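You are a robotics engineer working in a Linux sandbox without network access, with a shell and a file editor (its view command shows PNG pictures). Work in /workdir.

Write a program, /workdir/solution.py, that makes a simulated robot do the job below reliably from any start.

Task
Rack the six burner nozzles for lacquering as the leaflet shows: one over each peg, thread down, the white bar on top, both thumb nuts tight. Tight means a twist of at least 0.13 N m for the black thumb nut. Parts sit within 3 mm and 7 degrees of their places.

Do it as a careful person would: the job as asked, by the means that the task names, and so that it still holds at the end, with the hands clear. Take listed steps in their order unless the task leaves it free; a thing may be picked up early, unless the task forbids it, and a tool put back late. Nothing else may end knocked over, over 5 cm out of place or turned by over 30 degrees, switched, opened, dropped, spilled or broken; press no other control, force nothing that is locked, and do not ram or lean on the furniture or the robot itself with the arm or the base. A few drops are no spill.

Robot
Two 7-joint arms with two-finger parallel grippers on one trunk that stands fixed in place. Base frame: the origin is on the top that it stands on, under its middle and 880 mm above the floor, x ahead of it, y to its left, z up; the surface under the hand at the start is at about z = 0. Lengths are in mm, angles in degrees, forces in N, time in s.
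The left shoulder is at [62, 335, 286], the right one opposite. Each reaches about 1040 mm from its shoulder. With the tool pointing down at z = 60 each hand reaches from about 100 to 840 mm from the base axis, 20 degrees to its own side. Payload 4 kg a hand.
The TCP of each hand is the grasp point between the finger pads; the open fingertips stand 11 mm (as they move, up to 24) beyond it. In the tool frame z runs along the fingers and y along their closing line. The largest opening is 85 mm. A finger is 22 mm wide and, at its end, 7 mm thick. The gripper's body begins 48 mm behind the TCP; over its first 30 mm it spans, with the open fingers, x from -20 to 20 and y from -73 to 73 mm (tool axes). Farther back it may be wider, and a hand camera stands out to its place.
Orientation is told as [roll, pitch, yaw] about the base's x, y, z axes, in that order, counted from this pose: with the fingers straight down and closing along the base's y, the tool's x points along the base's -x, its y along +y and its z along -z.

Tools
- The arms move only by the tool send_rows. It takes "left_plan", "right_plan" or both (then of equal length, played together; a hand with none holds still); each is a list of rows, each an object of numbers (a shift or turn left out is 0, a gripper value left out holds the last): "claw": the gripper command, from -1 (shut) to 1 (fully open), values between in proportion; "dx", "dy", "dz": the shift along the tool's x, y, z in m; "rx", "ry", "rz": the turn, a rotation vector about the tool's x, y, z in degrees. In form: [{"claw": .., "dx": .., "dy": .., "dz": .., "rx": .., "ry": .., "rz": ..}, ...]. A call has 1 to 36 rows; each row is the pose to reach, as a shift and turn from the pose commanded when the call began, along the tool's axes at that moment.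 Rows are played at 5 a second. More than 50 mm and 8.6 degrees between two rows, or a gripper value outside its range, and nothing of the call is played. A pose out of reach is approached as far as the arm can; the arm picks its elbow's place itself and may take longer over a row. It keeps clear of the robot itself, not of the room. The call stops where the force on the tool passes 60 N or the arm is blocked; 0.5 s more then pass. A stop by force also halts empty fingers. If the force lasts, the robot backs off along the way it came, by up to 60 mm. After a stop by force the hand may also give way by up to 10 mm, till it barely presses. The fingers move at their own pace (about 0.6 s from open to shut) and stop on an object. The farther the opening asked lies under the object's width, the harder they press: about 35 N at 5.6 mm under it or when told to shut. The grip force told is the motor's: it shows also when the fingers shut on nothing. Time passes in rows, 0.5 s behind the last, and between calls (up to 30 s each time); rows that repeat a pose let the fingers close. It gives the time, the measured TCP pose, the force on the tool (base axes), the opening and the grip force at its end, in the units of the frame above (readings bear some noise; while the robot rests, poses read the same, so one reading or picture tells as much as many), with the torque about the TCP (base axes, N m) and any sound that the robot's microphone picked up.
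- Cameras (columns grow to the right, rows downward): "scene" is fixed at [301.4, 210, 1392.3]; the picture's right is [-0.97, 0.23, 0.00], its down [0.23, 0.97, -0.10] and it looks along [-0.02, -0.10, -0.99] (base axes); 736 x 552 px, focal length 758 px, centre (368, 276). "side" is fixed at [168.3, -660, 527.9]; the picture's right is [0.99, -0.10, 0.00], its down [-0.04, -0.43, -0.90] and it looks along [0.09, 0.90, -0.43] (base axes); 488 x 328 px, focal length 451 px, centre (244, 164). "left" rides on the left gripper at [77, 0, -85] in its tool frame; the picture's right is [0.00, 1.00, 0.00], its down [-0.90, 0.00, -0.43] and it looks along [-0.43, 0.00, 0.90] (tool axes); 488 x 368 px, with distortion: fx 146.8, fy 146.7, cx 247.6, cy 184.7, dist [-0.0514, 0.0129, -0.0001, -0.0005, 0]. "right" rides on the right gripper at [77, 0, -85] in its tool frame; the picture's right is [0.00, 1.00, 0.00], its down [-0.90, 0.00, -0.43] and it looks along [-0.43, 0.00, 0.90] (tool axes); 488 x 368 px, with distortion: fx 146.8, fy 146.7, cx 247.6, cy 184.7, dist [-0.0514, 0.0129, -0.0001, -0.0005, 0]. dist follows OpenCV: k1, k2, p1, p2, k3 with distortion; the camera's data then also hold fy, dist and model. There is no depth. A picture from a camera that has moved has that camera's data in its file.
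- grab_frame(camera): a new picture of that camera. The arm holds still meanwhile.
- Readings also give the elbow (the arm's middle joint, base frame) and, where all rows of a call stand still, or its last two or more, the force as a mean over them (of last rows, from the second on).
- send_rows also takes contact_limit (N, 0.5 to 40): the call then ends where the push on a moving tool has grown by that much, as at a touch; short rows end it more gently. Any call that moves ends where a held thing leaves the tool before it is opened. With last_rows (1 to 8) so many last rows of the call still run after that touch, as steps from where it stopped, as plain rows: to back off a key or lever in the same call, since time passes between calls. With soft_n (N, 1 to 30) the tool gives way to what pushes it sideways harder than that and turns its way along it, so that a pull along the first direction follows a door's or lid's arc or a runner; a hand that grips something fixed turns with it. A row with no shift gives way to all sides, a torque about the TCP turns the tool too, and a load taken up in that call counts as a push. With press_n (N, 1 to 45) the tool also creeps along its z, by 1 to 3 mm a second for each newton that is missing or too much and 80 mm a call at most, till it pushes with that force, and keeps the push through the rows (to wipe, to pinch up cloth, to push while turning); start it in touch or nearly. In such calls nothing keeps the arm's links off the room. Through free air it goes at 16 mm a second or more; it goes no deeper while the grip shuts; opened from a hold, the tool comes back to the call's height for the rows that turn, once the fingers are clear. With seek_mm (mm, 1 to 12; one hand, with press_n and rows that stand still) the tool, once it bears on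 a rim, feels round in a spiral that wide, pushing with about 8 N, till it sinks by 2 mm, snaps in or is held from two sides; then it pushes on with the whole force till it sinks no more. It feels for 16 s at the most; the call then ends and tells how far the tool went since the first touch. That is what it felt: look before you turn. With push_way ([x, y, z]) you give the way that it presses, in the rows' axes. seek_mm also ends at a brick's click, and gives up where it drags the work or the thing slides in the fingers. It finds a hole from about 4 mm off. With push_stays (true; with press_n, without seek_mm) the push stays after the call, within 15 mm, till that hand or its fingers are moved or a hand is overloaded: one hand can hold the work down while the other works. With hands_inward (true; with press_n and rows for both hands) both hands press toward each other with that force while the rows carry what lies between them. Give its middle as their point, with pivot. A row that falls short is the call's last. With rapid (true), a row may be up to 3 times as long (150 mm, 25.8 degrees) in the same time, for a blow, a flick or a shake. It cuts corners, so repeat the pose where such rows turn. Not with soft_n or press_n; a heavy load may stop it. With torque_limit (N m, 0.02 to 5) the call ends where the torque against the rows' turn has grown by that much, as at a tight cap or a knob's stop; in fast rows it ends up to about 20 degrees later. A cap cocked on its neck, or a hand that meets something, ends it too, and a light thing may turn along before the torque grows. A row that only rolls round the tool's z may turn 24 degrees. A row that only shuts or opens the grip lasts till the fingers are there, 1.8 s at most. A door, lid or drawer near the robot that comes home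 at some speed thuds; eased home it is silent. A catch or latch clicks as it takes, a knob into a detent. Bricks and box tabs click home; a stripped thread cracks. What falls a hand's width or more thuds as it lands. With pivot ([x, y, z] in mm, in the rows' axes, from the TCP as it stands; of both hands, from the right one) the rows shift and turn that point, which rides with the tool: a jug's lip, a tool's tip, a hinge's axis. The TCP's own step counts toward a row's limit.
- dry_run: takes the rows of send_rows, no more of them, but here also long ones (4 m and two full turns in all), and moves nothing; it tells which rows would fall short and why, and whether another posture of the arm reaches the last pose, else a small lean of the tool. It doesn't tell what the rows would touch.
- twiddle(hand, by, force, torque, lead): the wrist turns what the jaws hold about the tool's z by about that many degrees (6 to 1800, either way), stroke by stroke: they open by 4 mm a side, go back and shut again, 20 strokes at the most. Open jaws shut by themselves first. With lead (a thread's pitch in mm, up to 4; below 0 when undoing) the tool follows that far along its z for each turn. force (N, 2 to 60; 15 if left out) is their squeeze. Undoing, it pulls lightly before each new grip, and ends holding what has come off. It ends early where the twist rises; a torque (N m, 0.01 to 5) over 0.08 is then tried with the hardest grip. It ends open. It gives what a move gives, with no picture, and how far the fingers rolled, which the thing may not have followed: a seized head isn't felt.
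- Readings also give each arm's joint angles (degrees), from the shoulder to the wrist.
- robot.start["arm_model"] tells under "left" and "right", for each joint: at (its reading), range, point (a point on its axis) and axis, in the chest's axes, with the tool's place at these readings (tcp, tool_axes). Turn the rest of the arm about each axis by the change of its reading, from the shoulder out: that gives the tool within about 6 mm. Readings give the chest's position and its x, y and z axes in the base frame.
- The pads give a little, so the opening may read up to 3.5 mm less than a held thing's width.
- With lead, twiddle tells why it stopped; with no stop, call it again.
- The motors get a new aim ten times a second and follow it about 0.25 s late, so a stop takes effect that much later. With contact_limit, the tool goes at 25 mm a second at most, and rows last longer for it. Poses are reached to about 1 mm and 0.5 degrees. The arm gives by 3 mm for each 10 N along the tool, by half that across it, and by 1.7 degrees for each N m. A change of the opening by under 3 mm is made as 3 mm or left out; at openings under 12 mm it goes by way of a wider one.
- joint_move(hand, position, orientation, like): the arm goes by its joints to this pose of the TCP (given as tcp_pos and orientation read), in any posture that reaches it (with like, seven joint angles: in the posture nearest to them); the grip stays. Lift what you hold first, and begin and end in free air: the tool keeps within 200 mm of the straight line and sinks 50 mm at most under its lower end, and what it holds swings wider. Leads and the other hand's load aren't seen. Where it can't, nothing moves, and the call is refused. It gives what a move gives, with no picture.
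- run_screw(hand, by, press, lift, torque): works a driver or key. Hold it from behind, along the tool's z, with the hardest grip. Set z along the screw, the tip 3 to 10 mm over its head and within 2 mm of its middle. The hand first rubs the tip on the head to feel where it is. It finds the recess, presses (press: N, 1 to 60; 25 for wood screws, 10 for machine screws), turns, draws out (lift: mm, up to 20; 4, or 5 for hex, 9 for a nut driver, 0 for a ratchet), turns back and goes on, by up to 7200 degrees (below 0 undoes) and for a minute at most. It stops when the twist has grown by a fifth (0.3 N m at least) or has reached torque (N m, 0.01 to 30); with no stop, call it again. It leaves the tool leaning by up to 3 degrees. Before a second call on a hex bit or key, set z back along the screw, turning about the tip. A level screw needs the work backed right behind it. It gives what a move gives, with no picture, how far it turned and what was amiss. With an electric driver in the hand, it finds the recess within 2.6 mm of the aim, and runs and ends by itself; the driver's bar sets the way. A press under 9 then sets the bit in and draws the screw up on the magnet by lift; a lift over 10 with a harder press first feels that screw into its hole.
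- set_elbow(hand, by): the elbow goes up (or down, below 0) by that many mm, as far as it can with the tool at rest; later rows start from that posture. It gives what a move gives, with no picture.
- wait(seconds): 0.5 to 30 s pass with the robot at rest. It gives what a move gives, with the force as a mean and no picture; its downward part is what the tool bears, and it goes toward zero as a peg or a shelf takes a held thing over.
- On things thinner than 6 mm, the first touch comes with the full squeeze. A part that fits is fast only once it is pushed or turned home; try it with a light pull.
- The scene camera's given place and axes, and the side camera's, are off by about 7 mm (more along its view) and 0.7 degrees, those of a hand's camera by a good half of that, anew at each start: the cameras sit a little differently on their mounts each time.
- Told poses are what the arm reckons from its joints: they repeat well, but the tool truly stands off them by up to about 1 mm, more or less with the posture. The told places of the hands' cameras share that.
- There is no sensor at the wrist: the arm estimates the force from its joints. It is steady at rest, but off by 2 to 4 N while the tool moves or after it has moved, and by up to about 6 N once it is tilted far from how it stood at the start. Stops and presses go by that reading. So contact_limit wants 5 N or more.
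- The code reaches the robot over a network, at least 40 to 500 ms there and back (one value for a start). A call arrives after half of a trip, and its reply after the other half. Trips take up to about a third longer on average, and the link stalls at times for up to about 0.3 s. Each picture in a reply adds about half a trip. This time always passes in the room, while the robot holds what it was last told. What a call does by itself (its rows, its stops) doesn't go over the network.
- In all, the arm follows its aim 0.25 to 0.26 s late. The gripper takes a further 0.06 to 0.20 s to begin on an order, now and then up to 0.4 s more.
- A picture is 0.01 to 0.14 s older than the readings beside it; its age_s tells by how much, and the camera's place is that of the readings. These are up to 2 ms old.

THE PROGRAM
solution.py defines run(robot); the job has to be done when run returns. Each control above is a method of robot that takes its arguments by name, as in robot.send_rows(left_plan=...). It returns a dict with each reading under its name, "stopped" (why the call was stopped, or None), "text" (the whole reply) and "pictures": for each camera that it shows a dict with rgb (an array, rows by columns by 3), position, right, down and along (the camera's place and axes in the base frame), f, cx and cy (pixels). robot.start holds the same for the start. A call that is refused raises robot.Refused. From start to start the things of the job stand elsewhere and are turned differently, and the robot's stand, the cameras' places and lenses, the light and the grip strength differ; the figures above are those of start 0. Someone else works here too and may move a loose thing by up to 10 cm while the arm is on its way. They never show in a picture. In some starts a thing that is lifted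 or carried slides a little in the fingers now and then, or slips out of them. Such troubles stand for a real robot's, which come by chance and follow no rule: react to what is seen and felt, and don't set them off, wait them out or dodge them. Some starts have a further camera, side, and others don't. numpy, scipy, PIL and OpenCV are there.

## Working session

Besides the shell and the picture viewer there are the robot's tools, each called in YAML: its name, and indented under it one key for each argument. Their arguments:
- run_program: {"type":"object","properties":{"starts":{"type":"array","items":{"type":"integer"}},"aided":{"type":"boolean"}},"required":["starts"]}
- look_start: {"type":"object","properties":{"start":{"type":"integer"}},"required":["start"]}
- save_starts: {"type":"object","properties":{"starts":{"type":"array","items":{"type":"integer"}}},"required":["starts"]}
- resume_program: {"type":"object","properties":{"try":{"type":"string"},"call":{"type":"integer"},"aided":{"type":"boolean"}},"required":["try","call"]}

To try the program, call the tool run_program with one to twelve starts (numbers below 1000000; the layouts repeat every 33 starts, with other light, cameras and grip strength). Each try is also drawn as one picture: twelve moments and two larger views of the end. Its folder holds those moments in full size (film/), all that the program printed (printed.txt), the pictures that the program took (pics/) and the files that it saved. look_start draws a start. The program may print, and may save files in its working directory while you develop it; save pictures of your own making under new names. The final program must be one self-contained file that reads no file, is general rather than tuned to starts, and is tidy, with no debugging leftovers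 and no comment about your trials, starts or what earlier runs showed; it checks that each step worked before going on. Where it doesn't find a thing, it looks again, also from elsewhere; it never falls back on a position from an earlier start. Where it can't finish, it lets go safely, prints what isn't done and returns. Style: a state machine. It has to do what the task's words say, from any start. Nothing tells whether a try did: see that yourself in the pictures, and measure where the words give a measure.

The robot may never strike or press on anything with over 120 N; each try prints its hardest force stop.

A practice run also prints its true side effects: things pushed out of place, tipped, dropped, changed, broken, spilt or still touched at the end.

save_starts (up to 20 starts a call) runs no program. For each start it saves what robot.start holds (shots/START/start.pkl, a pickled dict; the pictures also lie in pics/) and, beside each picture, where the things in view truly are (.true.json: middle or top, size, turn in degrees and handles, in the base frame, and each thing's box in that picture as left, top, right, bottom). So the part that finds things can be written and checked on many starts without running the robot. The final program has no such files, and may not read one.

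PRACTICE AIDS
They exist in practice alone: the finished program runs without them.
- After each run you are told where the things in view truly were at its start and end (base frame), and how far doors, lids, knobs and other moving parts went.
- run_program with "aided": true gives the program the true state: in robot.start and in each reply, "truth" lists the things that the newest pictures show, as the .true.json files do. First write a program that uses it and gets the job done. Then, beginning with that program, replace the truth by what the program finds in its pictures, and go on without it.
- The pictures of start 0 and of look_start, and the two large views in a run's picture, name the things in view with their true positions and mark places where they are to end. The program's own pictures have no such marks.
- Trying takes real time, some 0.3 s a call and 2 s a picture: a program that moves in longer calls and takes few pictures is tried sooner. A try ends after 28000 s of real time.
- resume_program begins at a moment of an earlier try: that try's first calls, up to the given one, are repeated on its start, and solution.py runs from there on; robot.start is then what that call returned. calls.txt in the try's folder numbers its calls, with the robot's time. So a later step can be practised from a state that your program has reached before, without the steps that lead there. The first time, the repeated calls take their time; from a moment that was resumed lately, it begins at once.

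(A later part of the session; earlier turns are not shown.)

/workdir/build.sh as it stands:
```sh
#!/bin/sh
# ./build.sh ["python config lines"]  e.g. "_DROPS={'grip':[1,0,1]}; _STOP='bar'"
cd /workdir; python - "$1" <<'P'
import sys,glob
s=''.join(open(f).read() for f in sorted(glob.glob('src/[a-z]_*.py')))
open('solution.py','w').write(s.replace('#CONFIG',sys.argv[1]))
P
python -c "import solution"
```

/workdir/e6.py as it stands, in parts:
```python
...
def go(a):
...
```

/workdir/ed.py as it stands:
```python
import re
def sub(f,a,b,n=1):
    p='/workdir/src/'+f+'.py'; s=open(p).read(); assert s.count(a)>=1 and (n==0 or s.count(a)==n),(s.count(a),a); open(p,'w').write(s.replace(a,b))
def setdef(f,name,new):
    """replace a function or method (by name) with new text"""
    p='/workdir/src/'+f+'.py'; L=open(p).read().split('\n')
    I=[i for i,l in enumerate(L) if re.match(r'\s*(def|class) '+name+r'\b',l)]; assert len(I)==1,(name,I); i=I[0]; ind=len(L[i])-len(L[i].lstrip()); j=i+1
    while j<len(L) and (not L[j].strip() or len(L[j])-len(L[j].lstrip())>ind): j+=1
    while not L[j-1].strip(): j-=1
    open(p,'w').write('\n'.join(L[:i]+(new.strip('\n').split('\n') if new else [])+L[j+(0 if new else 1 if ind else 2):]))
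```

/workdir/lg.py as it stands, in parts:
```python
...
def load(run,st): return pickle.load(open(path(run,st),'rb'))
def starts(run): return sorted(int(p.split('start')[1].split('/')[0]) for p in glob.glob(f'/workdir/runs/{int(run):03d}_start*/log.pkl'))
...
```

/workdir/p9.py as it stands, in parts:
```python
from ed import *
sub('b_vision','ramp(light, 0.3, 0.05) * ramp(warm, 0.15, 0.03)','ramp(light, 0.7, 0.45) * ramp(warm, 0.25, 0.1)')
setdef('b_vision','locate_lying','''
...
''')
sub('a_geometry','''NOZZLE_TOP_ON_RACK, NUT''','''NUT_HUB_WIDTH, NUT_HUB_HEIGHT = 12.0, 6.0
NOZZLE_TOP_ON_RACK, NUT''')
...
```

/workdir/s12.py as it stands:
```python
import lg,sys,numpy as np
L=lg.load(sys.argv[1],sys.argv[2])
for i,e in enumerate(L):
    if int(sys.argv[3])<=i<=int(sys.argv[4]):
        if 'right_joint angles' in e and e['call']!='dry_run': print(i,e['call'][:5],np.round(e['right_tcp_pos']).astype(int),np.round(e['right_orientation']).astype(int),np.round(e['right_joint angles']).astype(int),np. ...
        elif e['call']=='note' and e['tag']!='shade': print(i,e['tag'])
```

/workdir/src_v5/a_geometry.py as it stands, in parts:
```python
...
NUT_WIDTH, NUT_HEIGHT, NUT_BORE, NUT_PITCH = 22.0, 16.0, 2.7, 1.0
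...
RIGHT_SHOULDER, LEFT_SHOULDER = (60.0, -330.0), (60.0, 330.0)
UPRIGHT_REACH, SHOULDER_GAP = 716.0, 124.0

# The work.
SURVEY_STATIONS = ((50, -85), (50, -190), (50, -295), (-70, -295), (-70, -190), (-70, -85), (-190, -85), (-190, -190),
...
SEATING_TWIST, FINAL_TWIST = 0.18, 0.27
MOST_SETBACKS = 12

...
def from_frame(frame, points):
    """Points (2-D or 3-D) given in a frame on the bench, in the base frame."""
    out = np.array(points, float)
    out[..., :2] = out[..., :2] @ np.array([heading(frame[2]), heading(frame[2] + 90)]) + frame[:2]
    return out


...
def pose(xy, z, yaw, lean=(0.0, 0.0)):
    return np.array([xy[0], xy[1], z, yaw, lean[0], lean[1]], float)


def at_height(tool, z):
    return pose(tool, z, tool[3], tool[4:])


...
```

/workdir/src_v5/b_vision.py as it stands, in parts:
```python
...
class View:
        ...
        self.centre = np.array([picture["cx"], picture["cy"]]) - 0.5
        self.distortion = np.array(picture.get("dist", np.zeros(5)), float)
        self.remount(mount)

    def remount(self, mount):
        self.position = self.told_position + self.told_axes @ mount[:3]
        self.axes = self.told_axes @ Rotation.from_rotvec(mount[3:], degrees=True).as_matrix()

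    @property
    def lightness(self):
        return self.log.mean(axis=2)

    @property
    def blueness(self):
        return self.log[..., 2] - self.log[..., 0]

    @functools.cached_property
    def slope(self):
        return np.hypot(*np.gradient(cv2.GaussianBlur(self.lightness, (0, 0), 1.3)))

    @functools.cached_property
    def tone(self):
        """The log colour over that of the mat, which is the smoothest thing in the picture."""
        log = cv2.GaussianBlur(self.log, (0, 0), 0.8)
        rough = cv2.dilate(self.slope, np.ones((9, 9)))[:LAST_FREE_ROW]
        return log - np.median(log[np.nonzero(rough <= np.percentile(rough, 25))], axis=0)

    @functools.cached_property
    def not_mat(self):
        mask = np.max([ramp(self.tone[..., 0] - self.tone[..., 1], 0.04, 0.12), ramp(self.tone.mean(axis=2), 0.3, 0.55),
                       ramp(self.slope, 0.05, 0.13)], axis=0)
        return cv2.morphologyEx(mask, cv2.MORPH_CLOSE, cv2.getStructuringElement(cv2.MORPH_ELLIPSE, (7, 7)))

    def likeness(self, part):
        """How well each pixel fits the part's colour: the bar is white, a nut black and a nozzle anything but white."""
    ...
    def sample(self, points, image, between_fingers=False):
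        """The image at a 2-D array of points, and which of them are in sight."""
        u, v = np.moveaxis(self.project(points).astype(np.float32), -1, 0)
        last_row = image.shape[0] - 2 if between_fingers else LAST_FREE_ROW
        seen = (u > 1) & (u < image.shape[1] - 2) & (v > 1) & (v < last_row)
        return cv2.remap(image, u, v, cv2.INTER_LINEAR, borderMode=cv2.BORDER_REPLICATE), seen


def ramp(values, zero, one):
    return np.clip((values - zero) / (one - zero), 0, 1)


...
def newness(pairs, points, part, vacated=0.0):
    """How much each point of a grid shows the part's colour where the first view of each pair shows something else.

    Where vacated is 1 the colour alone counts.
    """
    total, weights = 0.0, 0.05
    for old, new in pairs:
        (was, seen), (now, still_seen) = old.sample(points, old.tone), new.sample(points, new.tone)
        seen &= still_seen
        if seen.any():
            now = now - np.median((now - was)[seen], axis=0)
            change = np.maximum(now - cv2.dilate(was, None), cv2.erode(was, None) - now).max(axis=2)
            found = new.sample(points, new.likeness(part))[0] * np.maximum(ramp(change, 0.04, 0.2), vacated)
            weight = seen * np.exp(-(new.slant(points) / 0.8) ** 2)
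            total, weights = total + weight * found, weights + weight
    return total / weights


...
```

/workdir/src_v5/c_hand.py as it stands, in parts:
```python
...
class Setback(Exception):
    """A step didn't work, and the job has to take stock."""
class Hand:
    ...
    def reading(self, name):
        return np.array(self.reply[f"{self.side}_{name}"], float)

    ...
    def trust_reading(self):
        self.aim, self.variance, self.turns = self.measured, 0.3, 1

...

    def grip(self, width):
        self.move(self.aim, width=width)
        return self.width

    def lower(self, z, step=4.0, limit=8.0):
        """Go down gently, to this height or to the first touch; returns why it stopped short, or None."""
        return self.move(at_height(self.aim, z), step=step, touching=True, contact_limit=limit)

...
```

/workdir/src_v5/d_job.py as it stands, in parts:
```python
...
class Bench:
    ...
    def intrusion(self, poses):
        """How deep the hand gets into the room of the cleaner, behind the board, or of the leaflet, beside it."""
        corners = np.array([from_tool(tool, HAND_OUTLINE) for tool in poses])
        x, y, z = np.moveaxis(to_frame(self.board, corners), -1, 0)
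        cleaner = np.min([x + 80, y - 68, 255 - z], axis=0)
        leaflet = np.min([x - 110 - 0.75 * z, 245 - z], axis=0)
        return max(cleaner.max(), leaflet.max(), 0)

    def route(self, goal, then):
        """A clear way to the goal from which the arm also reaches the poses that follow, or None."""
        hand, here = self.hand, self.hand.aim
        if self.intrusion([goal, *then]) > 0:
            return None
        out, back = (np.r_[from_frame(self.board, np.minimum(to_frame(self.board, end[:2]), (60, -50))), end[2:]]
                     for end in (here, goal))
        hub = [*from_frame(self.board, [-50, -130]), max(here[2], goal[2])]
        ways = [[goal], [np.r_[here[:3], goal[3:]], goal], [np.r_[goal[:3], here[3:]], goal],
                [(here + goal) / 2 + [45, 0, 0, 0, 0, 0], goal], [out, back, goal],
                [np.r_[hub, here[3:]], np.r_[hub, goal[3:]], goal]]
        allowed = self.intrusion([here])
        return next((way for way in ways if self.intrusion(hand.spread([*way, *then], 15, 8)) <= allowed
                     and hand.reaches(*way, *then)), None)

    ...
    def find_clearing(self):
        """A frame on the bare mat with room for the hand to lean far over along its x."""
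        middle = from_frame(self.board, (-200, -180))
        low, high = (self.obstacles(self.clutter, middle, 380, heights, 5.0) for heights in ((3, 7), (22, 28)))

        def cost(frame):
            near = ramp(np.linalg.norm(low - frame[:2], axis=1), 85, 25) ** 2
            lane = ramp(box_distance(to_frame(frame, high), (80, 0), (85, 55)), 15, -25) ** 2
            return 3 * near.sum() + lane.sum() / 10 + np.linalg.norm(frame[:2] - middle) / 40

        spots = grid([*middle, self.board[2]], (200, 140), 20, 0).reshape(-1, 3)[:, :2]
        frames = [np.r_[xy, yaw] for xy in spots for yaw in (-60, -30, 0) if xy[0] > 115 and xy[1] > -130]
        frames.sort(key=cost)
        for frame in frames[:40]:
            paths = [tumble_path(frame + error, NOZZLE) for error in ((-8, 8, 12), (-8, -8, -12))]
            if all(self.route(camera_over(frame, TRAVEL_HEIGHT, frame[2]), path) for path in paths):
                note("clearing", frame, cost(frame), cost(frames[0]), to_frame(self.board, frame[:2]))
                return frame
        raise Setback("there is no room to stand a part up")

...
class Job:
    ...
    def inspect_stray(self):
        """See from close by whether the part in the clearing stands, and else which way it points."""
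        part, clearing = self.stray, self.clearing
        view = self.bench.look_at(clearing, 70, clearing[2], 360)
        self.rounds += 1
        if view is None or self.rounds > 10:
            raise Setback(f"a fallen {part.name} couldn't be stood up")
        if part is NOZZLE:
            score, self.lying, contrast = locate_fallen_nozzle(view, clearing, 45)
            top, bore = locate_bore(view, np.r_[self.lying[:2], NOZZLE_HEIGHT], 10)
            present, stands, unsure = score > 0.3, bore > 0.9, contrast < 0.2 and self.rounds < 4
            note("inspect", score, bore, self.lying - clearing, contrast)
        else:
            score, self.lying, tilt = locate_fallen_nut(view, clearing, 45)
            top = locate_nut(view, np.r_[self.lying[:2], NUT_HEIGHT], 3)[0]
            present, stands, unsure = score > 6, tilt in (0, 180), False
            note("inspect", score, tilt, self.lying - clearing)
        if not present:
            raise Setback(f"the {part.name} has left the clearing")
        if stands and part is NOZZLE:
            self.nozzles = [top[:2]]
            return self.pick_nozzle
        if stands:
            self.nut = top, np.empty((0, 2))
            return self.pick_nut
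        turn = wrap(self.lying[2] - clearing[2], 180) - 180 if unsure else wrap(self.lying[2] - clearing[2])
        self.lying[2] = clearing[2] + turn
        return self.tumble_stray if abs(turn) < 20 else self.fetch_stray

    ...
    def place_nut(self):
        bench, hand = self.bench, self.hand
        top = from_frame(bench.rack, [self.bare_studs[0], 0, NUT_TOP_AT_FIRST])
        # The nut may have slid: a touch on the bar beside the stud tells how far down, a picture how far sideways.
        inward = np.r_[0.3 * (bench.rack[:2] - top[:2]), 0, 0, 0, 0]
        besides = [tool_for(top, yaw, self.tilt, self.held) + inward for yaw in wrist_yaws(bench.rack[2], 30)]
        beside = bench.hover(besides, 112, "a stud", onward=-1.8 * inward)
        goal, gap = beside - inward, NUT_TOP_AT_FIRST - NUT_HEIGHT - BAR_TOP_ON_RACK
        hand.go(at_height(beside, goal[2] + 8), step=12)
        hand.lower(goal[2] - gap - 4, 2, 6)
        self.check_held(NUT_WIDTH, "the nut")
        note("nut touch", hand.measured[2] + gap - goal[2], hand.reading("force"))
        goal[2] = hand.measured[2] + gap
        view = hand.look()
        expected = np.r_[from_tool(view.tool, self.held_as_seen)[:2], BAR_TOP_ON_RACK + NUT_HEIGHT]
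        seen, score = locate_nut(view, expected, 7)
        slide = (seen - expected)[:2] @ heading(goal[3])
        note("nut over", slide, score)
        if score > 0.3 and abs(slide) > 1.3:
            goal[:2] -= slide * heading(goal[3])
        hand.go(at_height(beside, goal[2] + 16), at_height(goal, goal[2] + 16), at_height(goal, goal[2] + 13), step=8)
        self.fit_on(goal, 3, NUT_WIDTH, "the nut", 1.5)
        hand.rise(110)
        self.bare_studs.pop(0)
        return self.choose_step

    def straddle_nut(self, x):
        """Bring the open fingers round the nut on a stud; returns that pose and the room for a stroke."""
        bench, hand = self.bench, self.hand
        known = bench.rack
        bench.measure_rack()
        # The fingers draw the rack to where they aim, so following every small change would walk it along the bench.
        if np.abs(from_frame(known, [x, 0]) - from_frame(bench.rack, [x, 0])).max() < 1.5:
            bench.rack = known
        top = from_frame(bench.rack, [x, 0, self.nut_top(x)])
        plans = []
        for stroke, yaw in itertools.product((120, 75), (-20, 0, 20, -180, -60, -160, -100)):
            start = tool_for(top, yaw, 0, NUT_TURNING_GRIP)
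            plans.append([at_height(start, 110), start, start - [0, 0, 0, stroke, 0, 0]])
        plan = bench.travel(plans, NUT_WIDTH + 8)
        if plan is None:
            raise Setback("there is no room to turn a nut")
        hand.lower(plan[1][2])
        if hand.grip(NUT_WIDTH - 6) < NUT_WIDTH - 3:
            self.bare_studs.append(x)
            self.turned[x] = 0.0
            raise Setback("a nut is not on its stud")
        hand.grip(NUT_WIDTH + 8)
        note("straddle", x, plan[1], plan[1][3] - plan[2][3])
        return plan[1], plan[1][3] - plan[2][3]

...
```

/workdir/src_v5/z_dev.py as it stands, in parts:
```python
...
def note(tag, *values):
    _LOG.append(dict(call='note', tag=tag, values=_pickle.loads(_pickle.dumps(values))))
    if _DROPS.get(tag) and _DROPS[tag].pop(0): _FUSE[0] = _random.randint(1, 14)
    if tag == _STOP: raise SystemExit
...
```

```bash
cd /workdir && cat > p10.py <<'E'
from ed import *
sub('a_geometry','UPRIGHT_REACH, SHOULDER_GAP = 716.0, 124.0\n','UPRIGHT_REACH, SHOULDER_GAP = 716.0, 124.0\nELBOW_UP = [50.0, 15.0, 0.0, 75.0, 0.0, 90.0, 45.0]\n')
sub('a_geometry','MOST_SETBACKS = 12','MOST_SETBACKS = 20')
sub('c_hand','''    def grip(self, width):''','''    @property
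    def flipped(self):
        """Whether the wrist is bent to its other side, where the arm soon meets the ends of its joints."""
        return self.reading("joint angles")[5] < -25 and np.linalg.norm(self.aim[4:]) < 15

    def restore_posture(self, xy):
        """Bend the wrist back, high above xy where the hand can swing freely, and return to the present pose."""
        here, aloft = self.aim, pose(xy, 400, -90)
        self.go(at_height(here, 280), pose(xy, aloft[2], here[3]))
        self.reply = self.robot.joint_move(hand=self.side, position=aloft[:3].tolist(), orientation=[0, 0, aloft[3]], like=ELBOW_UP)
        self.aim = aloft
        self.trust_reading()
        note("posture", self.reading("joint angles"), self.reply["stopped"])
        if self.reply["stopped"]:
            raise Setback(self.reply["stopped"])
        self.go(at_height(here, 280), here)

    def grip(self, width):''')
sub('d_job','def route(self, goal, then):','def route(self, goal, then, slack=0.0):')
sub('d_job','if self.intrusion([goal, *then]) > 0:','if self.intrusion([goal, *then]) > slack:')
sub('d_job','allowed = self.intrusion([here])','allowed = max(self.intrusion([here]), slack)')
setdef('d_job','travel','''
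    def travel(self, plans, width=None, slack=0.0):
        """Go to the first pose of the first plan (a list of poses) that can be carried out; returns it, or None."""
        hand = self.hand
        for plan in plans:
            way = self.route(plan[0], plan[1:], slack)
            if way:
                hand.go(*way, width=width, step=14 if hand.laden else 40)
                if hand.flipped and not hand.laden:
                    hand.restore_posture(from_frame(self.board, [-100, -150]))
                return plan
        return None
''')
sub('d_job','plan = bench.travel(plans, NUT_WIDTH + 8)','plan = bench.travel(plans, NUT_WIDTH + 8) or bench.travel(plans, NUT_WIDTH + 8, slack=10)')
sub('d_job','if xy[0] > 115 and xy[1] > -130]','if xy[0] > 115 and np.linalg.norm(xy - RIGHT_SHOULDER) > 280]')
sub('d_job','score > 0.3, bore > 0.9, contrast','score > 0.3, bore > 1.15, contrast')
sub('d_job','hand.lower(goal[2] - gap - 4, 2, 6)','hand.lower(goal[2] - gap - 13, 2, 6)')
sub('b_vision','''np.maximum(ramp(change, 0.04, 0.2), vacated)
''','''np.maximum(ramp(change, 0.04, 0.2) * (1 - alike / 3), vacated)
''')
sub('b_vision','''            found = new.sample(points, new.likeness''','''            alike = old.sample(points, old.likeness(part))[0]
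            found = new.sample(points, new.likeness''')
E
python p10.py && ./build.sh && python e6.py | cut -c1-70 | awk 'NR%2==1'; python - <<'E'
import lg,numpy as np
for r in (25,26,28,29):
  for s in lg.starts(r):
    C={tuple(np.round(e['values'][0]/10).astype(int)*10) for e in lg.load(r,s) if e.get('tag')=='clearing'}
    if C: print(r,s,[(int(c[0]),int(c[1]),int(c[2])) for c in C])
E
```

```text
29_7      T0.63/0.00 T0.58/0.00 f0.28/0.98 f0.26/0.85
29_7 FLIP T0.52/0.00 f0.44/0.39 f0.38/0.39 f0.33/0.00
29_8      T0.68/0.00 T0.60/0.00 T0.47/0.21 f0.24/1.00
29_8      T0.61/0.00 T0.60/0.00 T0.48/0.22 f0.25/1.00
29_10      T0.71/0.00 T0.69/0.00 T0.66/0.00 f0.26/0.74
29_10      T0.70/0.00 T0.66/0.00 f0.26/0.70 f0.25/0.00
29_11      T0.66/0.00 T0.65/0.00 T0.39/0.50 f0.23/0.39
29_11 FLIP T0.67/0.00 f0.38/0.68 T0.37/0.47 f0.34/0.75
29_29      T0.58/0.00 T0.54/0.00 T0.50/0.02 f0.31/1.00
29_29      T0.68/0.00 T0.61/0.00 T0.56/0.02 f0.28/1.00
29_31      T0.54/0.00 f0.25/0.90 f0.23/0.98 f0.22/0.12
29_32      T0.51/0.09 f0.28/0.82 f0.23/0.79 f0.23/1.00
22_0      T0.68/0.00 T0.56/0.07 T0.54/0.00 f0.27/0.66
22_0      T0.68/0.01 T0.64/0.00 T0.55/0.00 f0.29/0.56
22_3      T0.68/0.00 T0.64/0.00 T0.61/0.00 f0.29/0.89
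22_3      T0.68/0.00 T0.67/0.00 T0.64/0.00 f0.28/0.91
22_7      T0.72/0.00 T0.60/0.00 f0.39/0.99 f0.31/0.00
22_7      T0.69/0.00 T0.61/0.00 f0.40/0.99 f0.36/0.21
22_11      T0.74/0.00 f0.38/0.76 f0.24/0.00 f0.24/0.34
22_11 FLIP f0.68/0.00 f0.64/0.00 f0.41/0.00 f0.41/0.00
26 20 [(120, 50, -30)]
28 20 [(120, -10, 0)]
28 25 [(120, -20, -30), (120, 0, -30)]
28 30 [(140, -70, -30), (130, 110, -60)]
29 7 [(130, 100, -60), (160, -100, -30)]
29 8 [(120, 60, 0), (140, -60, -30)]
29 10 [(130, 10, -30)]
29 11 [(120, 110, -60)]
29 13 [(140, 0, 0)]
29 19 [(120, -30, -30), (140, -70, 0), (130, -130, -30)]
29 20 [(120, -10, 0)]
29 21 [(120, 60, -30), (160, -80, -30)]
29 29 [(130, 110, -60), (130, 100, -60), (120, 30, -30), (130, -10, 0)]
29 31 [(130, 110, -60)]
29 32 [(150, -60, -30)]
```

```bash
cd /workdir && python - <<'E'
from ed import *
sub('d_job','RIGHT_SHOULDER) > 280]','RIGHT_SHOULDER) > 260]')
E
python mkcfg.py "nz:7,11,31,14 all:19,20,28,4"
```

```text
[([230.0, 122.0], 'nz'), ([227.0, 139.0], 'nz'), ([239.0, 120.0], 'nz'), ([222.0, 106.0], 'nz'), ([244.0, 62.0], 'all'), ([248.0, 123.0], 'all'), ([216.0, 69.0], 'all'), ([246.0, 36.0], 'all')]
```

run_program:
  starts: [7,11,31,14,19,20,28,4]
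  aided: true

```text
start 7: the program ran to its end; ended at 1197 s after 937 calls; force stops 0; side effects: nipple was pushed out of place; picture: runs/030_start7/film.png
truly, at the start (base frame, mm): steel lacquering rack middle [230.0, 122.0, 33.0], turned -75.0 degrees; burner nozzle middle [471.0, 138.0, 17.0], turned 105.0 degrees; burner nozzle middle [411.0, 132.0, 17.0], turned -102.0 degrees; burner nozzle middle [349.0, 116.0, 17.0], turned -56.0 degrees; burner nozzle middle [498.0, 17.0, 17.0], turned -173.0 degrees; burner nozzle middle [459.0, 74.0, 17.0], turned 87.0 degrees; burner nozzle middle [489.0, -81.0, 17.0], turned 130.0 degrees; white keeper bar middle [381.0, 188.0, 23.0], turned 7.0 degrees; black thumb nut middle [330.0, 236.0, 17.0], turned 97.0 degrees; black thumb nut middle [420.0, 247.0, 17.0], turned 97.0 degrees; cleaner lid middle [375.0, 425.0, 223.0], turned -83.0 degrees; ultrasonic cleaner plug middle [666.0, 501.0, 170.0], turned -83.0 degrees; ultrasonic cleaner middle [375.0, 425.0, 105.0], turned -83.0 degrees; lid middle [331.0, 626.0, 164.0], turned -83.0 degrees; ultrasonic cleaner cord middle [581.0, 493.0, 30.0]; air chamber middle [422.0, -6.0, 21.0], turned 9.0 degrees
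truly, at the end (base frame, mm): 
truly, parts that move: cleaner timer turns from 0 (shut) to 270 (open) degrees: 0 at the start, 0 to 0 on the way, 0 at the end
place_nozzle: the held thing left the tool (injected)
place_nozzle: the held thing left the tool (injected)
place_nozzle: the held thing left the tool (injected)
tumble_stray: the held thing left the tool
drag_stray: the fingers couldn't take a fallen nozzle

start 11: the program ran to its end; ended at 433 s after 453 calls; force stops 0; side effects: none; picture: runs/030_start11/film.png
truly, at the start (base frame, mm): steel lacquering rack middle [227.0, 139.0, 33.0], turned -76.0 degrees; burner nozzle middle [403.0, 90.0, 17.0], turned -80.0 degrees; burner nozzle middle [470.0, -6.0, 17.0], turned -63.0 degrees; burner nozzle middle [302.0, 98.0, 17.0], turned 135.0 degrees; burner nozzle middle [344.0, 102.0, 17.0], turned 128.0 degrees; burner nozzle middle [367.0, -74.0, 17.0], turned -23.0 degrees; burner nozzle middle [457.0, 54.0, 17.0], turned -127.0 degrees; white keeper bar middle [381.0, 166.0, 23.0], turned 6.0 degrees; black thumb nut middle [331.0, 214.0, 17.0], turned 96.0 degrees; black thumb nut middle [421.0, 223.0, 17.0], turned 96.0 degrees; cleaner lid middle [381.0, 402.0, 223.0], turned -84.0 degrees; ultrasonic cleaner middle [381.0, 402.0, 105.0], turned -84.0 degrees; lid middle [341.0, 604.0, 164.0], turned -84.0 degrees; ultrasonic cleaner plug middle [674.0, 471.0, 170.0], turned -84.0 degrees; air chamber middle [417.0, -30.0, 21.0], turned 8.0 degrees; air chamber middle [423.0, -66.0, 21.0], turned -29.0 degrees
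truly, at the end (base frame, mm): steel lacquering rack middle [227.0, 139.0, 33.0], turned -76.0 degrees; burner nozzle middle [235.0, 107.0, 28.0], turned -80.0 degrees; burner nozzle middle [471.0, -16.0, 8.0], turned -156.0 degrees; burner nozzle middle [241.0, 86.0, 28.0], turned 135.0 degrees; burner nozzle middle [124.0, 99.0, 17.0], turned 39.0 degrees; burner nozzle middle [230.0, 129.0, 28.0], turned -23.0 degrees; burner nozzle middle [483.0, 38.0, 8.0], turned 5.0 degrees; white keeper bar middle [381.0, 166.0, 23.0], turned 6.0 degrees; black thumb nut middle [331.0, 214.0, 17.0], turned 96.0 degrees; black thumb nut middle [421.0, 223.0, 17.0], turned 96.0 degrees; lid middle [341.0, 604.0, 164.0], turned -84.0 degrees; air chamber middle [403.0, 49.0, 21.0], turned -76.0 degrees; domed cap middle [371.0, 25.0, 15.0], turned -165.0 degrees; air chamber middle [408.0, 12.0, 21.0], turned -156.0 degrees; threaded pipe nipple middle [261.0, -18.0, 6.0], turned -67.0 degrees; threaded pipe nipple middle [271.0, -30.0, 6.0], turned -75.0 degrees
truly, parts that move: cleaner timer turns from 0 (shut) to 270 (open) degrees: 0 at the start, 0 to 0 on the way, 0 at the end
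place_nozzle: the held thing left the tool
pick_nozzle: a nozzle is no longer where it was seen
pick_nozzle: the held thing left the tool (injected)
place_nozzle: the held thing left the tool (injected)
inspect_stray: a pose was out of reach
check_rack: a pose was out of reach
check_rack: a pose was out of reach
check_rack: a pose was out of reach
check_rack: a pose was out of reach
check_rack: a pose was out of reach
check_rack: a pose was out of reach
check_rack: a pose was out of reach
check_rack: a pose was out of reach
check_rack: a pose was out of reach
check_rack: a pose was out of reach
check_rack: a pose was out of reach
check_rack: a pose was out of reach
check_rack: a pose was out of reach
check_rack: a pose was out of reach
check_rack: a pose was out of reach
check_rack: a pose was out of reach
Not done: 3 peg(s) without a nozzle, the bar is not on, 2 nut(s) not on, 2 nut(s) not tight

start 31: the program ran to its end; ended at 876 s after 834 calls; force stops 0; side effects: none; picture: runs/030_start31/film.png
truly, at the start (base frame, mm): steel lacquering rack middle [239.0, 120.0, 33.0], turned -87.0 degrees; burner nozzle middle [469.0, 60.0, 17.0], turned -57.0 degrees; burner nozzle middle [415.0, 91.0, 17.0], turned -4.0 degrees; burner nozzle middle [178.0, 136.0, 17.0], turned -5.0 degrees; burner nozzle middle [324.0, 89.0, 17.0], turned -131.0 degrees; burner nozzle middle [468.0, 100.0, 17.0], turned 87.0 degrees; burner nozzle middle [367.0, -79.0, 17.0], turned -89.0 degrees; white keeper bar middle [389.0, 158.0, 23.0], turned 3.0 degrees; black thumb nut middle [341.0, 208.0, 17.0], turned 93.0 degrees; black thumb nut middle [431.0, 213.0, 17.0], turned 93.0 degrees; cleaner lid middle [400.0, 393.0, 223.0], turned -87.0 degrees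; ultrasonic cleaner plug middle [695.0, 449.0, 170.0], turned -87.0 degrees; lid middle [369.0, 597.0, 164.0], turned -87.0 degrees; ultrasonic cleaner middle [400.0, 393.0, 105.0], turned -87.0 degrees; air chamber middle [420.0, -76.0, 21.0], turned -32.0 degrees; ultrasonic cleaner cord middle [609.0, 447.0, 30.0]
truly, at the end (base frame, mm): steel lacquering rack middle [239.0, 120.0, 33.0], turned -87.0 degrees; burner nozzle middle [236.0, 175.0, 28.0], turned -119.0 degrees; burner nozzle middle [240.0, 87.0, 28.0], turned -4.0 degrees; burner nozzle middle [242.0, 65.0, 28.0], turned -4.0 degrees; burner nozzle middle [239.0, 131.0, 28.0], turned 48.0 degrees; burner nozzle middle [237.0, 152.0, 28.0], turned 60.0 degrees; burner nozzle middle [240.0, 109.0, 28.0], turned -88.0 degrees; white keeper bar middle [389.0, 159.0, 23.0], turned 2.0 degrees; black thumb nut middle [341.0, 209.0, 17.0], turned 93.0 degrees; black thumb nut middle [431.0, 213.0, 17.0], turned 93.0 degrees; air chamber middle [405.0, 40.0, 21.0], turned -79.0 degrees; domed cap middle [372.0, 18.0, 15.0], turned -168.0 degrees; air chamber middle [408.0, 2.0, 21.0], turned -159.0 degrees; air chamber middle [381.0, -22.0, 15.0], turned -168.0 degrees; nozzle rack parts board middle [388.0, 183.0, 10.0], turned 3.0 degrees; air chamber middle [415.0, -39.0, 21.0], turned 5.0 degrees
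truly, parts that move: cleaner timer turns from 0 (shut) to 270 (open) degrees: 0 at the start, 0 to 0 on the way, 0 at the end
place_nozzle: the held thing left the tool (injected)
place_nozzle: the held thing left the tool (injected)
place_nozzle: the held thing left the tool (injected)
inspect_stray: a pose was out of reach
inspect_stray: a pose was out of reach

start 14: the program ran to its end; ended at 587 s after 490 calls; force stops 0; side effects: none; picture: runs/030_start14/film.png
truly, at the start (base frame, mm): steel lacquering rack middle [222.0, 106.0, 33.0], turned -94.0 degrees; burner nozzle middle [306.0, 51.0, 17.0], turned -152.0 degrees; burner nozzle middle [446.0, -7.0, 17.0], turned -82.0 degrees; burner nozzle middle [362.0, 76.0, 17.0], turned 145.0 degrees; burner nozzle middle [464.0, -57.0, 17.0], turned 70.0 degrees; burner nozzle middle [298.0, 6.0, 17.0], turned -114.0 degrees; burner nozzle middle [336.0, -84.0, 17.0], turned -103.0 degrees; white keeper bar middle [387.0, 146.0, 23.0], turned -3.0 degrees; black thumb nut middle [344.0, 201.0, 17.0], turned 87.0 degrees; black thumb nut middle [434.0, 197.0, 17.0], turned 87.0 degrees; cleaner lid middle [421.0, 380.0, 223.0], turned -93.0 degrees; air chamber middle [391.0, -132.0, 21.0], turned -126.0 degrees; air chamber middle [394.0, -89.0, 21.0], turned -38.0 degrees; domed cap middle [349.0, -153.0, 26.0], turned -93.0 degrees; domed cap middle [348.0, -183.0, 25.0], turned -93.0 degrees; air chamber middle [394.0, -52.0, 21.0], turned -1.0 degrees
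truly, at the end (base frame, mm): steel lacquering rack middle [222.0, 106.0, 33.0], turned -94.0 degrees; burner nozzle middle [218.0, 51.0, 28.0], turned -152.0 degrees; burner nozzle middle [223.0, 117.0, 28.0], turned -82.0 degrees; burner nozzle middle [221.0, 96.0, 28.0], turned 145.0 degrees; burner nozzle middle [225.0, 161.0, 28.0], turned 35.0 degrees; burner nozzle middle [220.0, 74.0, 28.0], turned -94.0 degrees; burner nozzle middle [224.0, 139.0, 28.0], turned -47.0 degrees; white keeper bar middle [387.0, 146.0, 23.0], turned -3.0 degrees; black thumb nut middle [344.0, 201.0, 17.0], turned 87.0 degrees; black thumb nut middle [434.0, 197.0, 17.0], turned 87.0 degrees; air chamber middle [391.0, 28.0, 21.0], turned -85.0 degrees; domed cap middle [356.0, 9.0, 15.0], turned -173.0 degrees; air chamber middle [390.0, -10.0, 21.0], turned -165.0 degrees; air chamber middle [361.0, -32.0, 15.0], turned -174.0 degrees; nozzle rack parts board middle [388.0, 171.0, 10.0], turned -3.0 degrees; air chamber middle [394.0, -52.0, 21.0], turned -1.0 degrees
truly, parts that move: cleaner timer turns from 0 (shut) to 270 (open) degrees: 0 at the start, 0 to 0 on the way, 0 at the end
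place_nozzle: the held thing left the tool (injected)
place_nozzle: the held thing left the tool (injected)
place_nozzle: the held thing left the tool (injected)

start 19: the program ran to its end; ended at 727 s after 539 calls; force stops 0; side effects: none; picture: runs/030_start19/film.png
truly, at the start (base frame, mm): steel lacquering rack middle [244.0, 62.0, 33.0], turned -90.0 degrees; burner nozzle middle [471.0, -49.0, 17.0], turned 104.0 degrees; burner nozzle middle [479.0, -7.0, 17.0], turned -76.0 degrees; burner nozzle middle [435.0, 11.0, 17.0], turned -57.0 degrees; burner nozzle middle [316.0, 7.0, 17.0], turned 156.0 degrees; burner nozzle middle [476.0, -128.0, 17.0], turned -77.0 degrees; burner nozzle middle [357.0, 10.0, 17.0], turned 104.0 degrees; white keeper bar middle [412.0, 87.0, 23.0], turned -6.0 degrees; black thumb nut middle [373.0, 144.0, 17.0], turned 84.0 degrees; black thumb nut middle [462.0, 135.0, 17.0], turned 84.0 degrees; cleaner lid middle [458.0, 319.0, 223.0], turned -96.0 degrees; lid middle [458.0, 525.0, 164.0], turned -96.0 degrees; ultrasonic cleaner middle [458.0, 319.0, 105.0], turned -96.0 degrees; ultrasonic cleaner plug middle [758.0, 330.0, 170.0], turned -96.0 degrees; bottle of cleaning concentrate middle [458.0, 525.0, 84.0], turned -96.0 degrees; cleaner timer middle [354.0, 256.0, 61.0], turned to 0.0 degrees (shut 0.0, open 270.0)
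truly, at the end (base frame, mm): steel lacquering rack middle [244.0, 62.0, 33.0], turned -90.0 degrees; burner nozzle middle [244.0, 73.0, 28.0], turned 105.0 degrees; burner nozzle middle [244.0, 117.0, 28.0], turned 124.0 degrees; burner nozzle middle [244.0, 52.0, 28.0], turned -57.0 degrees; burner nozzle middle [245.0, 7.0, 28.0], turned 156.0 degrees; burner nozzle middle [244.0, 95.0, 28.0], turned -77.0 degrees; burner nozzle middle [245.0, 29.0, 28.0], turned 104.0 degrees; white keeper bar middle [245.0, 62.0, 49.0], turned 90.0 degrees; black thumb nut middle [245.0, -16.0, 66.0], turned 120.0 degrees; black thumb nut middle [244.0, 140.0, 66.0], turned 92.0 degrees; cleaner timer middle [354.0, 256.0, 61.0], turned to 0.0 degrees (shut 0.0, open 270.0); wire basket middle [277.0, 296.0, 47.0], turned -96.0 degrees; nozzle rack parts board middle [413.0, 112.0, 10.0], turned -5.0 degrees; threaded pipe nipple middle [259.0, -70.0, 6.0], turned -78.0 degrees; threaded pipe nipple middle [266.0, -84.0, 6.0], turned -86.0 degrees; threaded pipe nipple middle [216.0, -82.0, 6.0], turned -82.0 degrees
truly, parts that move: cleaner timer turns from 0 (shut) to 270 (open) degrees: 0 at the start, 0 to 0 on the way, 0 at the end
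place_nozzle: the held thing left the tool (injected)
place_bar: the held thing left the tool (injected)
place_nut: the held thing left the tool (injected)

start 20: the program ran to its end; ended at 675 s after 692 calls; force stops 0; side effects: none; picture: runs/030_start20/film.png
truly, at the start (base frame, mm): steel lacquering rack middle [248.0, 123.0, 33.0], turned -92.0 degrees; burner nozzle middle [295.0, 4.0, 17.0], turned 90.0 degrees; burner nozzle middle [321.0, -33.0, 17.0], turned 143.0 degrees; burner nozzle middle [466.0, -107.0, 17.0], turned 37.0 degrees; burner nozzle middle [339.0, 55.0, 17.0], turned 128.0 degrees; burner nozzle middle [195.0, -18.0, 17.0], turned 16.0 degrees; burner nozzle middle [455.0, 55.0, 17.0], turned 107.0 degrees; white keeper bar middle [396.0, 121.0, 23.0], turned 0.0 degrees; black thumb nut middle [351.0, 174.0, 17.0], turned 90.0 degrees; black thumb nut middle [441.0, 175.0, 17.0], turned 90.0 degrees; cleaner lid middle [429.0, 362.0, 223.0], turned -91.0 degrees; ultrasonic cleaner plug middle [728.0, 395.0, 170.0], turned -91.0 degrees; ultrasonic cleaner middle [429.0, 362.0, 105.0], turned -91.0 degrees; air chamber middle [412.0, -71.0, 21.0], turned 1.0 degrees; air chamber middle [414.0, -108.0, 21.0], turned -36.0 degrees; lid middle [413.0, 567.0, 164.0], turned -91.0 degrees
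truly, at the end (base frame, mm): steel lacquering rack middle [245.0, 123.0, 33.0], turned -92.0 degrees; burner nozzle middle [244.0, 90.0, 28.0], turned 3.0 degrees; burner nozzle middle [244.0, 111.0, 28.0], turned 134.0 degrees; burner nozzle middle [246.0, 156.0, 28.0], turned 38.0 degrees; burner nozzle middle [242.0, 68.0, 28.0], turned 129.0 degrees; burner nozzle middle [246.0, 177.0, 28.0], turned -49.0 degrees; burner nozzle middle [245.0, 133.0, 28.0], turned 108.0 degrees; white keeper bar middle [245.0, 124.0, 49.0], turned 88.0 degrees; black thumb nut middle [242.0, 45.0, 66.0], turned 89.0 degrees; black thumb nut middle [247.0, 201.0, 66.0], turned 87.0 degrees; cleaner timer middle [330.0, 292.0, 61.0], turned to 0.0 degrees (shut 0.0, open 270.0); wire basket middle [250.0, 326.0, 47.0], turned -91.0 degrees; nozzle rack parts board middle [422.0, 150.0, 10.0], turned 3.0 degrees; ultrasonic cleaner middle [429.0, 362.0, 105.0], turned -91.0 degrees; domed cap middle [374.0, -11.0, 15.0], turned -172.0 degrees; threaded pipe nipple middle [259.0, -40.0, 6.0], turned -74.0 degrees
truly, parts that move: cleaner timer turns from 0 (shut) to 270 (open) degrees: 0 at the start, 0 to 0 on the way, 0 at the end
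place_nozzle: the held thing left the tool (injected)
place_bar: the held thing left the tool (injected)
drag_stray: the fingers couldn't take a fallen bar
place_nut: the held thing left the tool (injected)

start 28: the program ran to its end; ended at 1361 s after 1541 calls; force stops 0; side effects: none; picture: runs/030_start28/film.png
truly, at the start (base frame, mm): steel lacquering rack middle [216.0, 69.0, 33.0], turned -92.0 degrees; burner nozzle middle [305.0, 10.0, 17.0], turned 168.0 degrees; burner nozzle middle [142.0, -50.0, 17.0], turned 12.0 degrees; burner nozzle middle [357.0, 17.0, 17.0], turned 156.0 degrees; burner nozzle middle [293.0, -111.0, 17.0], turned -81.0 degrees; burner nozzle middle [452.0, -30.0, 17.0], turned 164.0 degrees; burner nozzle middle [429.0, -93.0, 17.0], turned 180.0 degrees; white keeper bar middle [363.0, 81.0, 23.0], turned 0.0 degrees; black thumb nut middle [318.0, 134.0, 17.0], turned 90.0 degrees; black thumb nut middle [408.0, 134.0, 17.0], turned 90.0 degrees; cleaner lid middle [391.0, 320.0, 223.0], turned -92.0 degrees; 19 mm spanner middle [632.0, -323.0, 399.0], turned 166.0 degrees; 17 mm spanner middle [641.0, -95.0, 408.0], turned 165.0 degrees; nozzle rack leaflet middle [566.0, -105.0, 115.0], turned -93.0 degrees; ultrasonic cleaner middle [391.0, 320.0, 105.0], turned -92.0 degrees; air chamber middle [365.0, -192.0, 21.0], turned -125.0 degrees
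truly, at the end (base frame, mm): steel lacquering rack middle [213.0, 20.0, 33.0], turned -97.0 degrees; burner nozzle middle [206.0, -35.0, 28.0], turned 162.0 degrees; burner nozzle middle [209.0, -12.0, 28.0], turned 7.0 degrees; burner nozzle middle [211.0, 10.0, 28.0], turned 150.0 degrees; burner nozzle middle [215.0, 31.0, 28.0], turned -41.0 degrees; burner nozzle middle [221.0, 75.0, 28.0], turned 11.0 degrees; burner nozzle middle [217.0, 53.0, 28.0], turned 171.0 degrees; white keeper bar middle [213.0, 20.0, 49.0], turned -98.0 degrees; black thumb nut middle [203.0, -57.0, 66.0], turned 112.0 degrees; black thumb nut middle [304.0, 140.0, 17.0], turned -83.0 degrees; cleaner timer middle [291.0, 252.0, 61.0], turned to 0.0 degrees (shut 0.0, open 270.0); cleaner lid middle [391.0, 320.0, 223.0], turned -92.0 degrees; nozzle rack parts board middle [363.0, 106.0, 10.0], turned 0.0 degrees; ultrasonic cleaner middle [391.0, 320.0, 105.0], turned -92.0 degrees; air chamber middle [364.0, -32.0, 21.0], turned -84.0 degrees; wire basket middle [212.0, 287.0, 47.0], turned -92.0 degrees
truly, parts that move: cleaner timer turns from 0 (shut) to 270 (open) degrees: 0 at the start, 0 to 0 on the way, 0 at the end
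place_nozzle: the held thing left the tool (injected)
fetch_stray: the held thing left the tool
place_nozzle: the nozzle didn't go on
tumble_stray: the arm was blocked (upper arm on something outside)
inspect_stray: a fallen nozzle couldn't be stood up
tumble_stray: the held thing left the tool
place_nozzle: the nozzle didn't go on
pick_bar: the held thing left the tool (injected)
place_nut: the held thing left the tool (injected)
drag_stray: the fingers couldn't take a fallen nut
drag_stray: the fingers couldn't take a fallen nut
drag_stray: the fingers couldn't take a fallen nut
drag_stray: the fingers couldn't take a fallen nut
drag_stray: the fingers couldn't take a fallen nut
drag_stray: the fingers couldn't take a fallen nut
drag_stray: the fingers couldn't take a fallen nut
drag_stray: the fingers couldn't take a fallen nut
drag_stray: the fingers couldn't take a fallen nut
drag_stray: the fingers couldn't take a fallen nut
drag_stray: the fingers couldn't take a fallen nut
drag_stray: the fingers couldn't take a fallen nut
Not done: 1 nut(s) not on, 2 nut(s) not tight

start 4: the program ran to its end; ended at 656 s after 677 calls; force stops 0; side effects: none; picture: runs/030_start4/film.png
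truly, at the start (base frame, mm): steel lacquering rack middle [246.0, 36.0, 33.0], turned -89.0 degrees; burner nozzle middle [373.0, -18.0, 17.0], turned 22.0 degrees; burner nozzle middle [457.0, -38.0, 17.0], turned 152.0 degrees; burner nozzle middle [450.0, -72.0, 17.0], turned -87.0 degrees; burner nozzle middle [324.0, -129.0, 17.0], turned -96.0 degrees; burner nozzle middle [330.0, -168.0, 17.0], turned -100.0 degrees; burner nozzle middle [444.0, -120.0, 17.0], turned -105.0 degrees; white keeper bar middle [406.0, 37.0, 23.0], turned -10.0 degrees; black thumb nut middle [370.0, 97.0, 17.0], turned 80.0 degrees; black thumb nut middle [459.0, 81.0, 17.0], turned 80.0 degrees; cleaner lid middle [476.0, 279.0, 223.0], turned -100.0 degrees; 17 mm spanner middle [672.0, -164.0, 408.0], turned 157.0 degrees; 19 mm spanner middle [634.0, -390.0, 399.0], turned 158.0 degrees; nozzle rack leaflet middle [599.0, -125.0, 115.0], turned -102.0 degrees; ultrasonic cleaner middle [476.0, 279.0, 105.0], turned -100.0 degrees; air chamber middle [385.0, -226.0, 21.0], turned -133.0 degrees
truly, at the end (base frame, mm): steel lacquering rack middle [246.0, 36.0, 33.0], turned -89.0 degrees; burner nozzle middle [247.0, -19.0, 28.0], turned 22.0 degrees; burner nozzle middle [246.0, 47.0, 28.0], turned 152.0 degrees; burner nozzle middle [245.0, 69.0, 28.0], turned -87.0 degrees; burner nozzle middle [247.0, 4.0, 28.0], turned -156.0 degrees; burner nozzle middle [246.0, 25.0, 28.0], turned -99.0 degrees; burner nozzle middle [245.0, 92.0, 28.0], turned 85.0 degrees; white keeper bar middle [246.0, 36.0, 49.0], turned 91.0 degrees; black thumb nut middle [247.0, -42.0, 66.0], turned 122.0 degrees; black thumb nut middle [245.0, 114.0, 66.0], turned 100.0 degrees;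 cleaner timer middle [369.0, 224.0, 61.0], turned to 0.0 degrees (shut 0.0, open 270.0); wire basket middle [295.0, 269.0, 47.0], turned -100.0 degrees; nozzle rack parts board middle [422.0, 65.0, 10.0], turned -9.0 degrees; threaded pipe nipple middle [251.0, -94.0, 6.0], turned -82.0 degrees; threaded pipe nipple middle [207.0, -104.0, 6.0], turned -86.0 degrees; threaded pipe nipple middle [257.0, -109.0, 6.0], turned -90.0 degrees
truly, parts that move: cleaner timer turns from 0 (shut) to 270 (open) degrees: 0 at the start, 0 to 0 on the way, 0 at the end
place_nozzle: the held thing left the tool (injected)
place_bar: the held thing left the tool (injected)
drag_stray: the fingers couldn't take a fallen bar
drag_stray: the fingers couldn't take a fallen bar
find_nut: it found no way there
find_nut: it found no way there
find_nut: it found no way there
find_nut: it found no way there
find_nut: it found no way there
find_nut: it found no way there
find_nut: it found no way there
find_nut: it found no way there
find_nut: it found no way there
find_nut: it found no way there
find_nut: it found no way there
find_nut: it found no way there
place_nut: the held thing left the tool (injected)
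```

```bash
cd /workdir; python - <<'E'
import lg,numpy as np,os
for st in lg.starts(30):
    L=lg.load(30,st)
    for i,e in enumerate(L):
        if e['call']=='joint_move': print(st,i,np.round(L[i-1].get('right_joint angles',0)),'->',np.round(e['right_joint angles']),np.round(e['right_tcp_pos']),round(e['clock']-L[i-1].get('clock',0)))
for st,key in ((11,'out of reach'),(31,'out of reach'),(4,'no way')):
    L=lg.load(30,st)
    I=[i for i,e in enumerate(L) if e.get('tag')=='setback' and key in e['values'][0]]
    print('==',st,L[I[0]]['values']); os.system(f'python s12.py 30 {st} {I[0]-7} {I[0]+8}'); print(L[I[0]-1].get('text','')[:330])
E
```

```text
466 send_ [130  83  29] [  0 -40 112] [ 11  88 -80 138 -54 -53 -50] [ 474 -258  303] stopped in row 12 (right hand): the force on the t
467 set down
468 send_ [130  83  29] [  0 -40 112] [ 11  88 -80 138 -54 -53 -50] [ 474 -258  303] 
469 send_ [130  83  80] [  0 -40 112] [ 11  80 -86 138 -64 -50 -49] [ 468 -265  368] 
471 send_ [163  41  70] [  0   0 -60] [  30   67  -83  115 -109  -74  160] [ 399 -151  459] 
472 send_ [233  36 345] [  0   0 -60] [  25   60 -119   84 -121 -117  175] [ 393 -192  504] 
473 setback
474 send_ [233  36 345] [  0   0 -60] [  25   60 -118   84 -121 -117  175] [ 392 -191  504] 
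475 send_ [233  36 345] [  0   0 -60] [  25   60 -118   84 -121 -117  175] [ 392 -191  504] 
477 send_ [246  63 124] [  0   0 -76] [  23   75  -98  102 -107  -95  156] [ 437 -182  401] 
478 send_ [285  35 387] [  0   0 -76] [  20   53 -112   72 -123 -117  175] [ 375 -228  546] 
479 setback
480 send_ [285  35 386] [  0   0 -76] [  20   53 -112   72 -123 -117  175] [ 375 -227  546] 
481 send_ [285  35 386] [  0   0 -76] [  20   53 -112   72 -123 -117  175] [ 375 -227  546] 
667 send_ [148  78  28] [  0 -40 116] [  7  83 -75 135 -58 -40 -41] [ 475 -291  341] 
668 wait [148  78  28] [  0 -40 116] [  7  83 -75 135 -58 -40 -41] [ 475 -291  341] 
669 settle
670 send_ [148  77  80] [  0 -40 116] [  6  73 -79 135 -70 -36 -38] [ 460 -299  414] 
672 send_ [173  34  70] [  0   0 -60] [  27   66  -82  116 -110  -73  161] [ 403 -164  465] 
673 send_ [238  28 341] [  0   0 -60] [  24   60 -119   85 -122 -117  176] [ 398 -199  500] 
674 setback
675 send_ [238  28 341] [  0   0 -60] [  24   60 -119   85 -121 -117  176] [ 397 -199  501] 
676 send_ [238  28 341] [  0   0 -60] [  24   60 -119   85 -121 -117  176] [ 397 -199  501] 
678 send_ [244  42 125] [  0   0 -87] [  20   73  -98  106 -108  -92  144] [ 439 -202  416] 
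679 send_ [301  24 402] [  0   0 -87] [  17   48 -106   69 -127 -116  171] [ 360 -251  570] 
680 joint [302  24 399] [  0   0 -90] [59 16  6 71 -2 93 36] [ 123 -235  691] 
681 posture
682 send_ [244  41 126] [  0   0 -87] [ 65  27   2 108  -1  45  30] [ 147 -157  659] 
686 send_ [252 -50  86] [  0  36 -59] [  8  35 -20 131 126 -31 -34] [ 297 -300  633] 
687 fit
688 send_ [252 -50  85] [  0  36 -59] [  8  35 -20 131 126 -31 -34] [ 298 -301  632] 
689 send_ [252 -50 110] [  0  36 -59] [ 10  30 -18 130 129 -35 -39] [ 267 -300  651] 
691 send_ [248 -41 125] [  0   0 -89] [  83   23   35  122  160  -41 -125] [  85 -167  673] 
692 send_ [298 -66 400] [  0   0 -89] [  92    6   51   85  175  -91 -130] [  66 -279  703] 
693 setback
694 send_ [298 -66 400] [  0   0 -89] [  92    6   51   85  175  -91 -130] [  66 -278  703] 
695 send_ [298 -66 400] [  0   0 -89] [  92    6   51   85  175  -91 -130] [  66 -278  703] 
697 send_ [247 -41 125] [  0   0 -89] [  89   24   43  122  156  -43 -120] [  69 -153  668] 
698 send_ [297 -64 400] [  0   0 -89] [  94    7   53   85  175  -91 -130] [  64 -275  703] 
699 setback
700 send_ [297 -64 400] [  0   0 -89] [  94    7   53   85  175  -91 -130] [  64 -275  703] 
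701 send_ [297 -64 400] [  0   0 -89] [  94    7   53   85  175  -91 -130] [  64 -275  703] 
4 765 [ 106.   10.   70.   85.  171.  -92. -125.] -> [ 39.   6. -10.  83.   1.  91.  41.] [298. -65. 400.] 13
31 680 [  17.   48. -106.   69. -127. -116.  171.] -> [59. 16.  6. 71. -2. 93. 36.] [302.  24. 399.] 14
31 957 [  18.   48. -106.   69. -128. -115.  171.] -> [59. 16.  3. 71. -1. 93. 35.] [295.  28. 399.] 12
== 11 ('a pose was out of reach',)
clock: 331.7
left_tcp_pos: [151.1, 720.0, 400.6]
left_orientation: [-0.2, -0.1, 39.8]
left_force: [0.3, -0.5, 0.4]
left_moment: [0.15, -0.15, -0.18]
left_gripper_width: 85.2
left_grasp_force: 0.1
left_joint angles: [-33.5, 16.6, 61.6, 77.4, -14.8, 94.5, -126.8]
left_elbow: [159.7, 407.2, 686.9]
right_tcp_pos: [233.2, 35.7, 345.2
== 31 ('a pose was out of reach',)
clock: 576.1
left_tcp_pos: [149.8, 719.8, 400.1]
left_orientation: [0.0, -0.1, 39.9]
left_force: [1.2, -0.2, 0.7]
left_moment: [0.06, 0.07, -0.09]
left_gripper_width: 85.1
left_grasp_force: 0.1
left_joint angles: [-29.4, 18.8, 69.8, 77.7, -17.7, 95.3, -123.5]
left_elbow: [177.9, 407.1, 682.0]
right_tcp_pos: [238.3, 28.0, 340.6]

== 4 ('it found no way there; nothing moved',)
clock: 506.0
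left_tcp_pos: [150.5, 719.4, 400.2]
left_orientation: [-0.1, -0.1, 40.2]
left_force: [-0.2, -1.1, -0.6]
left_moment: [0.15, 0.03, -0.06]
left_gripper_width: 85.2
left_grasp_force: 0.0
left_joint angles: [52.8, -40.9, 76.5, 77.6, 42.0, 108.1, 175.1]
left_elbow: [-96.0, 551.9, 608.0]
right_tcp_pos: [298.5, -65.7, 399.
```

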